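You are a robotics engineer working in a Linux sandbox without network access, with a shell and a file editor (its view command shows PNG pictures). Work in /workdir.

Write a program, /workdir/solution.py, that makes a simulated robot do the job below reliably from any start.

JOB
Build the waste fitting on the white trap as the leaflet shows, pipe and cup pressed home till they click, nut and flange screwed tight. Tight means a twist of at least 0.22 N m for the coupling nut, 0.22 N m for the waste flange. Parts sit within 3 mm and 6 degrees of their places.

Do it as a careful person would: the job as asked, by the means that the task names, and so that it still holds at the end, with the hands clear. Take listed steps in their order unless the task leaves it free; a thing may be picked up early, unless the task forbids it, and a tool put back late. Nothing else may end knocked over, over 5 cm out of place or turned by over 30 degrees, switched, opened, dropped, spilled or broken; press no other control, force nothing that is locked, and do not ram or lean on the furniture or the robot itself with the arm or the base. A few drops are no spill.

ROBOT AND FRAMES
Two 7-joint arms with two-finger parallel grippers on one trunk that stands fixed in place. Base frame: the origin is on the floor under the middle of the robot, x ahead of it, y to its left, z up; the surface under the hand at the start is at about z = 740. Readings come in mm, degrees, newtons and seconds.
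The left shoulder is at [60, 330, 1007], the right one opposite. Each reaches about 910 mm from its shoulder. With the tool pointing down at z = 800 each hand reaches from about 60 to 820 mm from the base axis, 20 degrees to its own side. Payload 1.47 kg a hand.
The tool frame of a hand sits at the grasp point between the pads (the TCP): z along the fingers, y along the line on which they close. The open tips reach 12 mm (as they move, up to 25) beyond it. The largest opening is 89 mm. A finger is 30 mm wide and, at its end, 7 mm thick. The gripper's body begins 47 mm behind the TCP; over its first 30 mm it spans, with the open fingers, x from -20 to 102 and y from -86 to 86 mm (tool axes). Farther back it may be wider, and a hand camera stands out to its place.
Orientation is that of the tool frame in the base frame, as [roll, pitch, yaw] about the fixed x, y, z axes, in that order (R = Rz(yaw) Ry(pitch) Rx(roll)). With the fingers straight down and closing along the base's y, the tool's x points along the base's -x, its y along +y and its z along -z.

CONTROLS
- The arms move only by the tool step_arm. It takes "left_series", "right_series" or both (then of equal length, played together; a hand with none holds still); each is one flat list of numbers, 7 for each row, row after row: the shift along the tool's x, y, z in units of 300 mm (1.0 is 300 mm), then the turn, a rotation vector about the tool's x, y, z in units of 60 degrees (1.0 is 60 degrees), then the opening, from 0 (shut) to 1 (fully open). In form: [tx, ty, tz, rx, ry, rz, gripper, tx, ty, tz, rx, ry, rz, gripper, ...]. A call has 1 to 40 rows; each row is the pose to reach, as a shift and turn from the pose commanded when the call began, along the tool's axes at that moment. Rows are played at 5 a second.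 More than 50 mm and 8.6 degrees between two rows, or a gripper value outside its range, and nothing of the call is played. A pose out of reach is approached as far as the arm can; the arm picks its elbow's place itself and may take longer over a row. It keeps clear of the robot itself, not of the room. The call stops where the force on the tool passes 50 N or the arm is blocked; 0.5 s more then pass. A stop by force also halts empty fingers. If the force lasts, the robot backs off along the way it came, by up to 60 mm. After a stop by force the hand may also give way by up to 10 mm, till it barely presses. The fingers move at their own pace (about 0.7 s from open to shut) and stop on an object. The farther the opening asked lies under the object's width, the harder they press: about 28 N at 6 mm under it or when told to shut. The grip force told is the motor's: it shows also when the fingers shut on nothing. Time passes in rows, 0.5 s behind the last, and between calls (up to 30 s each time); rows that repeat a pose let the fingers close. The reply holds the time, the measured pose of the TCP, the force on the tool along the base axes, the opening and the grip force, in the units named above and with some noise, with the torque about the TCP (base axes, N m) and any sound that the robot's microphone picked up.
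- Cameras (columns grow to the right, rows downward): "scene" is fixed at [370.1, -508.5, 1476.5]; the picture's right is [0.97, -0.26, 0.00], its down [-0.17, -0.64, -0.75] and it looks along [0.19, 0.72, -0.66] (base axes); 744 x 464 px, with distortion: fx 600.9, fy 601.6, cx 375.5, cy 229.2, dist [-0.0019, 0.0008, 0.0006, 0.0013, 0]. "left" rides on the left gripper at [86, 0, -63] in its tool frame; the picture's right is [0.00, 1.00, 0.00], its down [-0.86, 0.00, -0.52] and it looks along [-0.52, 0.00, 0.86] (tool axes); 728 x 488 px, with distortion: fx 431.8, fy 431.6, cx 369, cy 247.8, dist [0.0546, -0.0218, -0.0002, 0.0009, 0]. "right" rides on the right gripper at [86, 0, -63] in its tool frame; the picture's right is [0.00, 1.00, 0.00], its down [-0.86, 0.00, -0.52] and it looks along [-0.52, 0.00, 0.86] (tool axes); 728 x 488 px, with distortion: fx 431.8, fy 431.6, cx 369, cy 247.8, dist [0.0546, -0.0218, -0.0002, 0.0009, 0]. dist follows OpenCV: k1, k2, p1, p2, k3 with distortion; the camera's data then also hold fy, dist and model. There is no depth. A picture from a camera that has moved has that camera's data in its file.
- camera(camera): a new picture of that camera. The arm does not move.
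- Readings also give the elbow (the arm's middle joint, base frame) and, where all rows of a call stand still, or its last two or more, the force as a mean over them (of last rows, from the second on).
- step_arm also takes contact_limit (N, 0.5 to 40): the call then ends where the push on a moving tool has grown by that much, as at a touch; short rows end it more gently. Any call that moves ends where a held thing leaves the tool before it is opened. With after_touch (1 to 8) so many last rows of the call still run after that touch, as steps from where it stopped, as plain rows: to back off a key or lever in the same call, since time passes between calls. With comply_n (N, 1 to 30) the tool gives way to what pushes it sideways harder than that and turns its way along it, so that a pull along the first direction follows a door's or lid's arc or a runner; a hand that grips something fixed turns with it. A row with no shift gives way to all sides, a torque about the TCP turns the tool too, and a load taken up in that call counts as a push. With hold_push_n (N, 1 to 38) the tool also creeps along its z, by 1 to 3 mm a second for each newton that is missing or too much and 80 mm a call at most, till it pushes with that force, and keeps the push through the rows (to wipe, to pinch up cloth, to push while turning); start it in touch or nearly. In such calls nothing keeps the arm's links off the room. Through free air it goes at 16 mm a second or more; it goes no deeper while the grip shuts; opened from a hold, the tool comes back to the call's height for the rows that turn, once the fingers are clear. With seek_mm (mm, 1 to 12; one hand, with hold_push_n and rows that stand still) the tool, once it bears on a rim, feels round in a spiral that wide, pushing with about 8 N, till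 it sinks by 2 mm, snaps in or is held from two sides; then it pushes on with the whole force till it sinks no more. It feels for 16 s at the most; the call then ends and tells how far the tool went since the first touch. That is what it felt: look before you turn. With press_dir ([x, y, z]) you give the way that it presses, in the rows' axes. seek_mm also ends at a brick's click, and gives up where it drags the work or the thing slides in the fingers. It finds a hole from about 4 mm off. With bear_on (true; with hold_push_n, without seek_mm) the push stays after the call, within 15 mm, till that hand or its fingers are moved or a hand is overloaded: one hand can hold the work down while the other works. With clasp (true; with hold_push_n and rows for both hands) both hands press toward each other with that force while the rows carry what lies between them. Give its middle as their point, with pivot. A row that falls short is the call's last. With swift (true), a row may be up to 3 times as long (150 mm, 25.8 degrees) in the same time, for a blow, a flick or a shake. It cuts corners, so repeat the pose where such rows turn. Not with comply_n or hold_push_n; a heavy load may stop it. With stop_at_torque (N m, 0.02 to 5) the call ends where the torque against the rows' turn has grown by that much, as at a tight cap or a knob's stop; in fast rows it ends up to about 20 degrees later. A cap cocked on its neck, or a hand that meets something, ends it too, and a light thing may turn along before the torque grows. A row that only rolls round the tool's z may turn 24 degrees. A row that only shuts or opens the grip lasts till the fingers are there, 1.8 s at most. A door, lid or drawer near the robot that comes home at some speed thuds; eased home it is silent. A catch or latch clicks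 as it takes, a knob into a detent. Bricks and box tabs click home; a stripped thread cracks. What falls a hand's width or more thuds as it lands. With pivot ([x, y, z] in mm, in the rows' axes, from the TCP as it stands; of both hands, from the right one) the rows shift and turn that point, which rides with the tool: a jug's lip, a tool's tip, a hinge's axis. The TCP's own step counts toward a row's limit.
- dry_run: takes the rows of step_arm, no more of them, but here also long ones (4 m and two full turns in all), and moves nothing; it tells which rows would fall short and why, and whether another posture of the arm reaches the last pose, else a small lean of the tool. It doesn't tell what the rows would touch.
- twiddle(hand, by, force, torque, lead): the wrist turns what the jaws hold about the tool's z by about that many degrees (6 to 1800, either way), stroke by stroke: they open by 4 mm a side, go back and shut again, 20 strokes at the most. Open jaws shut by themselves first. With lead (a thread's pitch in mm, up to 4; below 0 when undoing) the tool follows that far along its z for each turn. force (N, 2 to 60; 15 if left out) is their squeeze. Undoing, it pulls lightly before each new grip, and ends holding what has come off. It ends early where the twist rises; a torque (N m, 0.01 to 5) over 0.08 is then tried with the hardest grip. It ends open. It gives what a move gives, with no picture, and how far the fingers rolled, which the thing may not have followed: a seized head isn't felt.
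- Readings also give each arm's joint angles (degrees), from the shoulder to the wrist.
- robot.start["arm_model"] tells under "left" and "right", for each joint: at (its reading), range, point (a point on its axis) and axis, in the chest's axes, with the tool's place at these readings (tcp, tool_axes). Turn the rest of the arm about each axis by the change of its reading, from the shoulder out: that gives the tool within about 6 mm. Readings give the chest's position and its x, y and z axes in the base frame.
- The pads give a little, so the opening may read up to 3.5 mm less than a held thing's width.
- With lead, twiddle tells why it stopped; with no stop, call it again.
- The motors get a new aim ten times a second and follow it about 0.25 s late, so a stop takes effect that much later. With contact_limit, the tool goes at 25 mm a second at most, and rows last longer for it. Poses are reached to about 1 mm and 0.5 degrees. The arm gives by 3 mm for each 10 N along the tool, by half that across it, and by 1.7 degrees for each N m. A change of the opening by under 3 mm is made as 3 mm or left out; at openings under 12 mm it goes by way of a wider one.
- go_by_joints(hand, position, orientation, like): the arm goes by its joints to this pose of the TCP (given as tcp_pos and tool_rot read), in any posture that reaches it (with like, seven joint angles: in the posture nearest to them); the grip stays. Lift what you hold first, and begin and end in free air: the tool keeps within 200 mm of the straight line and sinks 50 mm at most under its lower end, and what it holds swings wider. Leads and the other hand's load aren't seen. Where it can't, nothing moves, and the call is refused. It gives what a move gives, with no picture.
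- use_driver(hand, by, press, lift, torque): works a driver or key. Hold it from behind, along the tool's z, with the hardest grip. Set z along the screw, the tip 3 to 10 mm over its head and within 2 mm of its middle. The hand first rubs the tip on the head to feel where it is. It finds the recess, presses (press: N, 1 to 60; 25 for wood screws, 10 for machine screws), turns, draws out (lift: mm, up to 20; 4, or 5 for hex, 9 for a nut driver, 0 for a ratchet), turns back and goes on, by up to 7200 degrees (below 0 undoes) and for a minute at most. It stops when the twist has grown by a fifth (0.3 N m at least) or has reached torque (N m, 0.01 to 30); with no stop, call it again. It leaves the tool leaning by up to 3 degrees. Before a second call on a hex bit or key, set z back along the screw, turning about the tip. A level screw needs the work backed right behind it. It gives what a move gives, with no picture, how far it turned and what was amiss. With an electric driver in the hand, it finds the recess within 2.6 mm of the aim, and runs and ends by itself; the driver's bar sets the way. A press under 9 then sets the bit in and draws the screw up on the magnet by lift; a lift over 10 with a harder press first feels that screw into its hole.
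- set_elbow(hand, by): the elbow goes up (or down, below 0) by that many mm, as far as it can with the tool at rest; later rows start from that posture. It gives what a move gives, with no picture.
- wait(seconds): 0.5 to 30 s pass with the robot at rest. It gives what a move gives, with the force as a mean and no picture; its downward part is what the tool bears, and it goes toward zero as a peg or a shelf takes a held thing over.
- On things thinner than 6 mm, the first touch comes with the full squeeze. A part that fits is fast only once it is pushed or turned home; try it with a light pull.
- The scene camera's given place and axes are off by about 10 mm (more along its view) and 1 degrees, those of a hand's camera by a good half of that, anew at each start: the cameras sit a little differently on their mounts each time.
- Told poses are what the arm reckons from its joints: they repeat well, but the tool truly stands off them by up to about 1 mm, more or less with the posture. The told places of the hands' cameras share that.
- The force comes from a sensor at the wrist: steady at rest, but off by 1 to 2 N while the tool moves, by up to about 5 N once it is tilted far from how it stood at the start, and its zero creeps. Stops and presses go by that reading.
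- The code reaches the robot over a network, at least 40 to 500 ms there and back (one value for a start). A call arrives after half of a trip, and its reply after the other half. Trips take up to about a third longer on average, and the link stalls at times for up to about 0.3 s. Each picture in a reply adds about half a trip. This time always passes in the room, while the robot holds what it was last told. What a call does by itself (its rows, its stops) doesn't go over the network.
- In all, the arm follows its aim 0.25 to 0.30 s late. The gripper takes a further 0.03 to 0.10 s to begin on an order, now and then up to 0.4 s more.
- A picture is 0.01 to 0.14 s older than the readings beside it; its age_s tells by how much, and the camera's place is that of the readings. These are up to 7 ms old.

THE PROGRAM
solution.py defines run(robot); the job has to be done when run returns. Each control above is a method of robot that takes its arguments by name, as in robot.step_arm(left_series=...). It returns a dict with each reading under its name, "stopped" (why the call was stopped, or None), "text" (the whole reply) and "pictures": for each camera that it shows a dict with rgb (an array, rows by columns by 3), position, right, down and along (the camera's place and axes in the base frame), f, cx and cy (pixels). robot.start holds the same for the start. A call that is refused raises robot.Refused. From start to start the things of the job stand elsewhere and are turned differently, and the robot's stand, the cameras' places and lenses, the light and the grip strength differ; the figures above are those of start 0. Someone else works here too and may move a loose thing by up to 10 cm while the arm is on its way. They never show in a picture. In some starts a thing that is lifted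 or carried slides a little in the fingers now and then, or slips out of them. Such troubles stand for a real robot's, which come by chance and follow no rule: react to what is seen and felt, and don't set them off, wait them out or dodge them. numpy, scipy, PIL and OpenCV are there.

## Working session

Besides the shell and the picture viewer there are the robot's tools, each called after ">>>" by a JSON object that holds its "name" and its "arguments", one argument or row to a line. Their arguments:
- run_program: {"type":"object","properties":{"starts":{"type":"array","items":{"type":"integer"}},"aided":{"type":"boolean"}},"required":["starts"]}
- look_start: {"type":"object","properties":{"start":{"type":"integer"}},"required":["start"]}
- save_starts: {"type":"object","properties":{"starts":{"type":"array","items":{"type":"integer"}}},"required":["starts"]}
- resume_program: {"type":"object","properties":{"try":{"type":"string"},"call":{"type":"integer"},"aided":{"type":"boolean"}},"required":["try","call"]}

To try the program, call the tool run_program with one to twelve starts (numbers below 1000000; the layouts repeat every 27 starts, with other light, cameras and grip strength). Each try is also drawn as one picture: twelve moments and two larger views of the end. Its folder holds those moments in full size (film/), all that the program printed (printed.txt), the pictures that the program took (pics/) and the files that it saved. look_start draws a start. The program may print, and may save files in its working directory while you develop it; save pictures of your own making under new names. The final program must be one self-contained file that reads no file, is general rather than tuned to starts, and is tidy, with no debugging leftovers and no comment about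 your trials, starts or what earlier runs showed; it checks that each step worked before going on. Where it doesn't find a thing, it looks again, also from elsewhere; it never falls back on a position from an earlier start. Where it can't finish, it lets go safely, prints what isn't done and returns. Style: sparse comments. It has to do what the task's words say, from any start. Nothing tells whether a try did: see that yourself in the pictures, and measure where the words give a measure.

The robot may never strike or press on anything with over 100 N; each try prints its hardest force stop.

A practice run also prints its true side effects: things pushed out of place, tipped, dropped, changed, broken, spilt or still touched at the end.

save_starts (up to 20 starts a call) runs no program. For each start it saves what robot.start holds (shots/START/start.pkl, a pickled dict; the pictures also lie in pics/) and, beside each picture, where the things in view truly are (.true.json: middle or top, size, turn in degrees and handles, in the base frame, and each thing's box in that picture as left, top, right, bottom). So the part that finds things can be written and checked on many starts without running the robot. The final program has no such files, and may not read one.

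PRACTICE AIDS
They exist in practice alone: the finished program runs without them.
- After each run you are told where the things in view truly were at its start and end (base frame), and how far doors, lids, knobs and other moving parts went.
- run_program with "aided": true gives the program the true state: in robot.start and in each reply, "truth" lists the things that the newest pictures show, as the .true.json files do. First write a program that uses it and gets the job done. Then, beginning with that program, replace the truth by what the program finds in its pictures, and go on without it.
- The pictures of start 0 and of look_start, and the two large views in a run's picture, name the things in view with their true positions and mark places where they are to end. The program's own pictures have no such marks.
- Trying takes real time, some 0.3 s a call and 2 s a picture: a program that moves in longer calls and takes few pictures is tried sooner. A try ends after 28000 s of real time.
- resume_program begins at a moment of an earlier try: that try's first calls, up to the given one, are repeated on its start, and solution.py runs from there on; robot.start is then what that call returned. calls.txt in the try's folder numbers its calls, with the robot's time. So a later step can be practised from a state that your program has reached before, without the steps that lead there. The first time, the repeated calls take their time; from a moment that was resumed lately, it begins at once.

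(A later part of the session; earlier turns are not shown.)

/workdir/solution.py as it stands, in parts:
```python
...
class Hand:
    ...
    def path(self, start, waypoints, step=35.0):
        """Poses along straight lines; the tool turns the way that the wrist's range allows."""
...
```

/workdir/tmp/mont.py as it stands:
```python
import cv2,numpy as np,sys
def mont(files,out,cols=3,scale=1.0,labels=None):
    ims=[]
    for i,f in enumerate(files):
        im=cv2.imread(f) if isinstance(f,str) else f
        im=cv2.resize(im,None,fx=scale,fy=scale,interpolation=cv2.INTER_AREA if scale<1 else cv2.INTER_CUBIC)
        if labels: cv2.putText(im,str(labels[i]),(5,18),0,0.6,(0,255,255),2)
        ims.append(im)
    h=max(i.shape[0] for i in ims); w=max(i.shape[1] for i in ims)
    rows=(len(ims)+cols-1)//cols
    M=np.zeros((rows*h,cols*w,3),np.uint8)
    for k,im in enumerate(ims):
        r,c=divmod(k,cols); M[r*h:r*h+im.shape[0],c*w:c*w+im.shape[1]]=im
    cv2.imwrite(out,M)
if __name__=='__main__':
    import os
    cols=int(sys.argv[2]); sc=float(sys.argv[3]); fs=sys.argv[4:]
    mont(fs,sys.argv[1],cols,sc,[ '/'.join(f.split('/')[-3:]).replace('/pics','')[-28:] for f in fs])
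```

```bash
cd /workdir && cmp solution.py runs/110_start2022/solution.py && cmp solution.py runs/109_start2001/solution.py && echo same; grep -nE "truth|pickle|[^.f] open\(|imread|imwrite|np\.load|print\(" solution.py; ls runs | head -4; wc -l runs/001*/solution.py; head -c 400 runs/001*/printed.txt; echo; cat runs/109_*/printed.txt runs/110_*/printed.txt | sed 's/^[a-z]*: //' | sort | uniq -c; grep camera runs/110_start2006/calls.txt | awk '{printf "%s ", $2}'; python3 - <<'EOF'
import sys,glob,cv2; sys.path.insert(0,'/workdir/tmp')
from mont import mont
fs=sorted(glob.glob('/workdir/runs/110_start2006/pics/*.png'),key=lambda f:int(f.split('/')[-1].split('_')[0]))[-18:]
mont([cv2.imread(f)[40:420,170:570] for f in fs],'/workdir/tmp/m.png',6,0.55,[f.split('/')[-1][:5] for f in fs])
EOF
```

```text
same
1687:                print(f"{name}: {trouble}")
1711:                print(f"letting go: {trouble}")
1721:        print(f"stopped: {trouble}")
1723:    print("not fitted: " + ", ".join(left) if left else "the waste fitting is built")
002_start1
004_start8
005_start8
006_start8

      3 it does not slide home
      6 it is no longer where it was
     20 it slipped out of the fingers
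     24 the waste fitting is built
8.1 11.0 13.5 16.4 20.8 22.9 25.5 27.8 37.0 42.0 47.9 58.3 63.4 71.1 97.9 100.7 107.4 124.9 132.9 135.7 143.8 154.2 159.7 178.2 212.8 225.2 227.9 242.2 245.0 250.7 276.7 332.6 343.5 346.2 354.8 358.2 364.0 381.7 470.7 476.7 479.3 485.4 489.0 491.1 504.3 527.8 534.1 536.7 547.4 558.3 561.5 570.3 579.2 592.1 594.8 605.8 609.8 611.9 636.0 659.8 672.0 675.5 682.5 687.0 692.6 707.8 798.6 804.2 807.0 817.2 827.2 829.8 836.7 839.9 843.9 859.0 wc: 'runs/001*/solution.py': No such file or directory
head: cannot open 'runs/001*/printed.txt' for reading: No such file or directory
```

View /workdir/tmp/m.png

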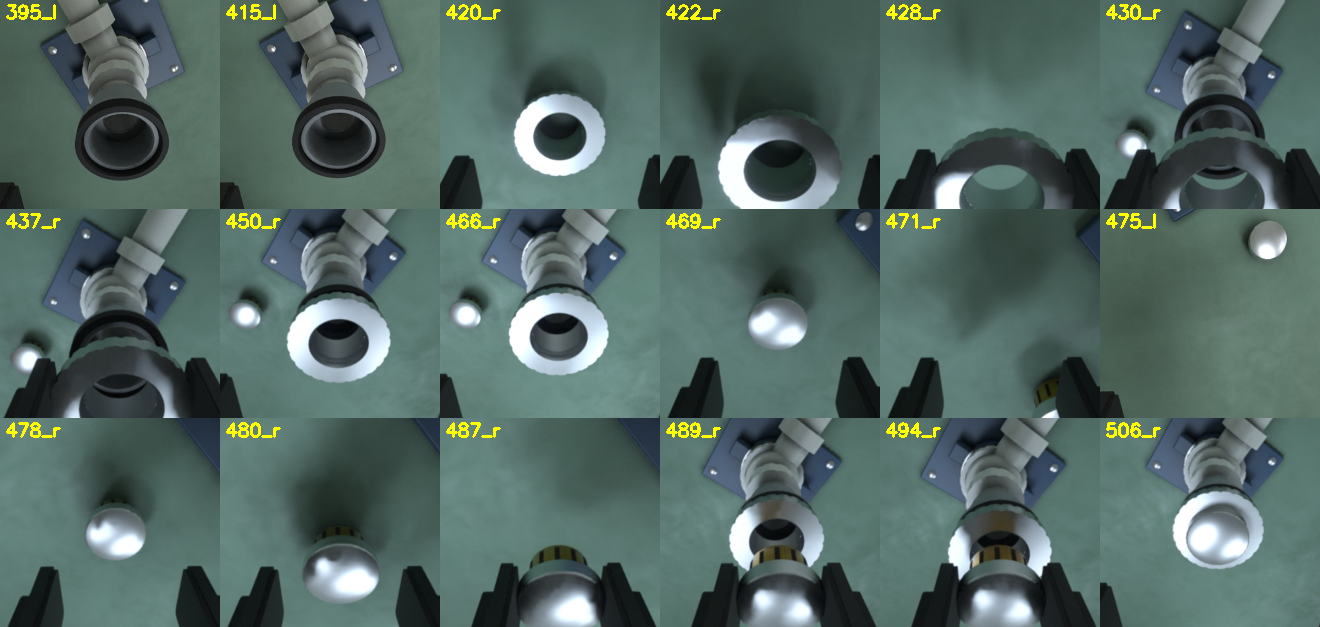

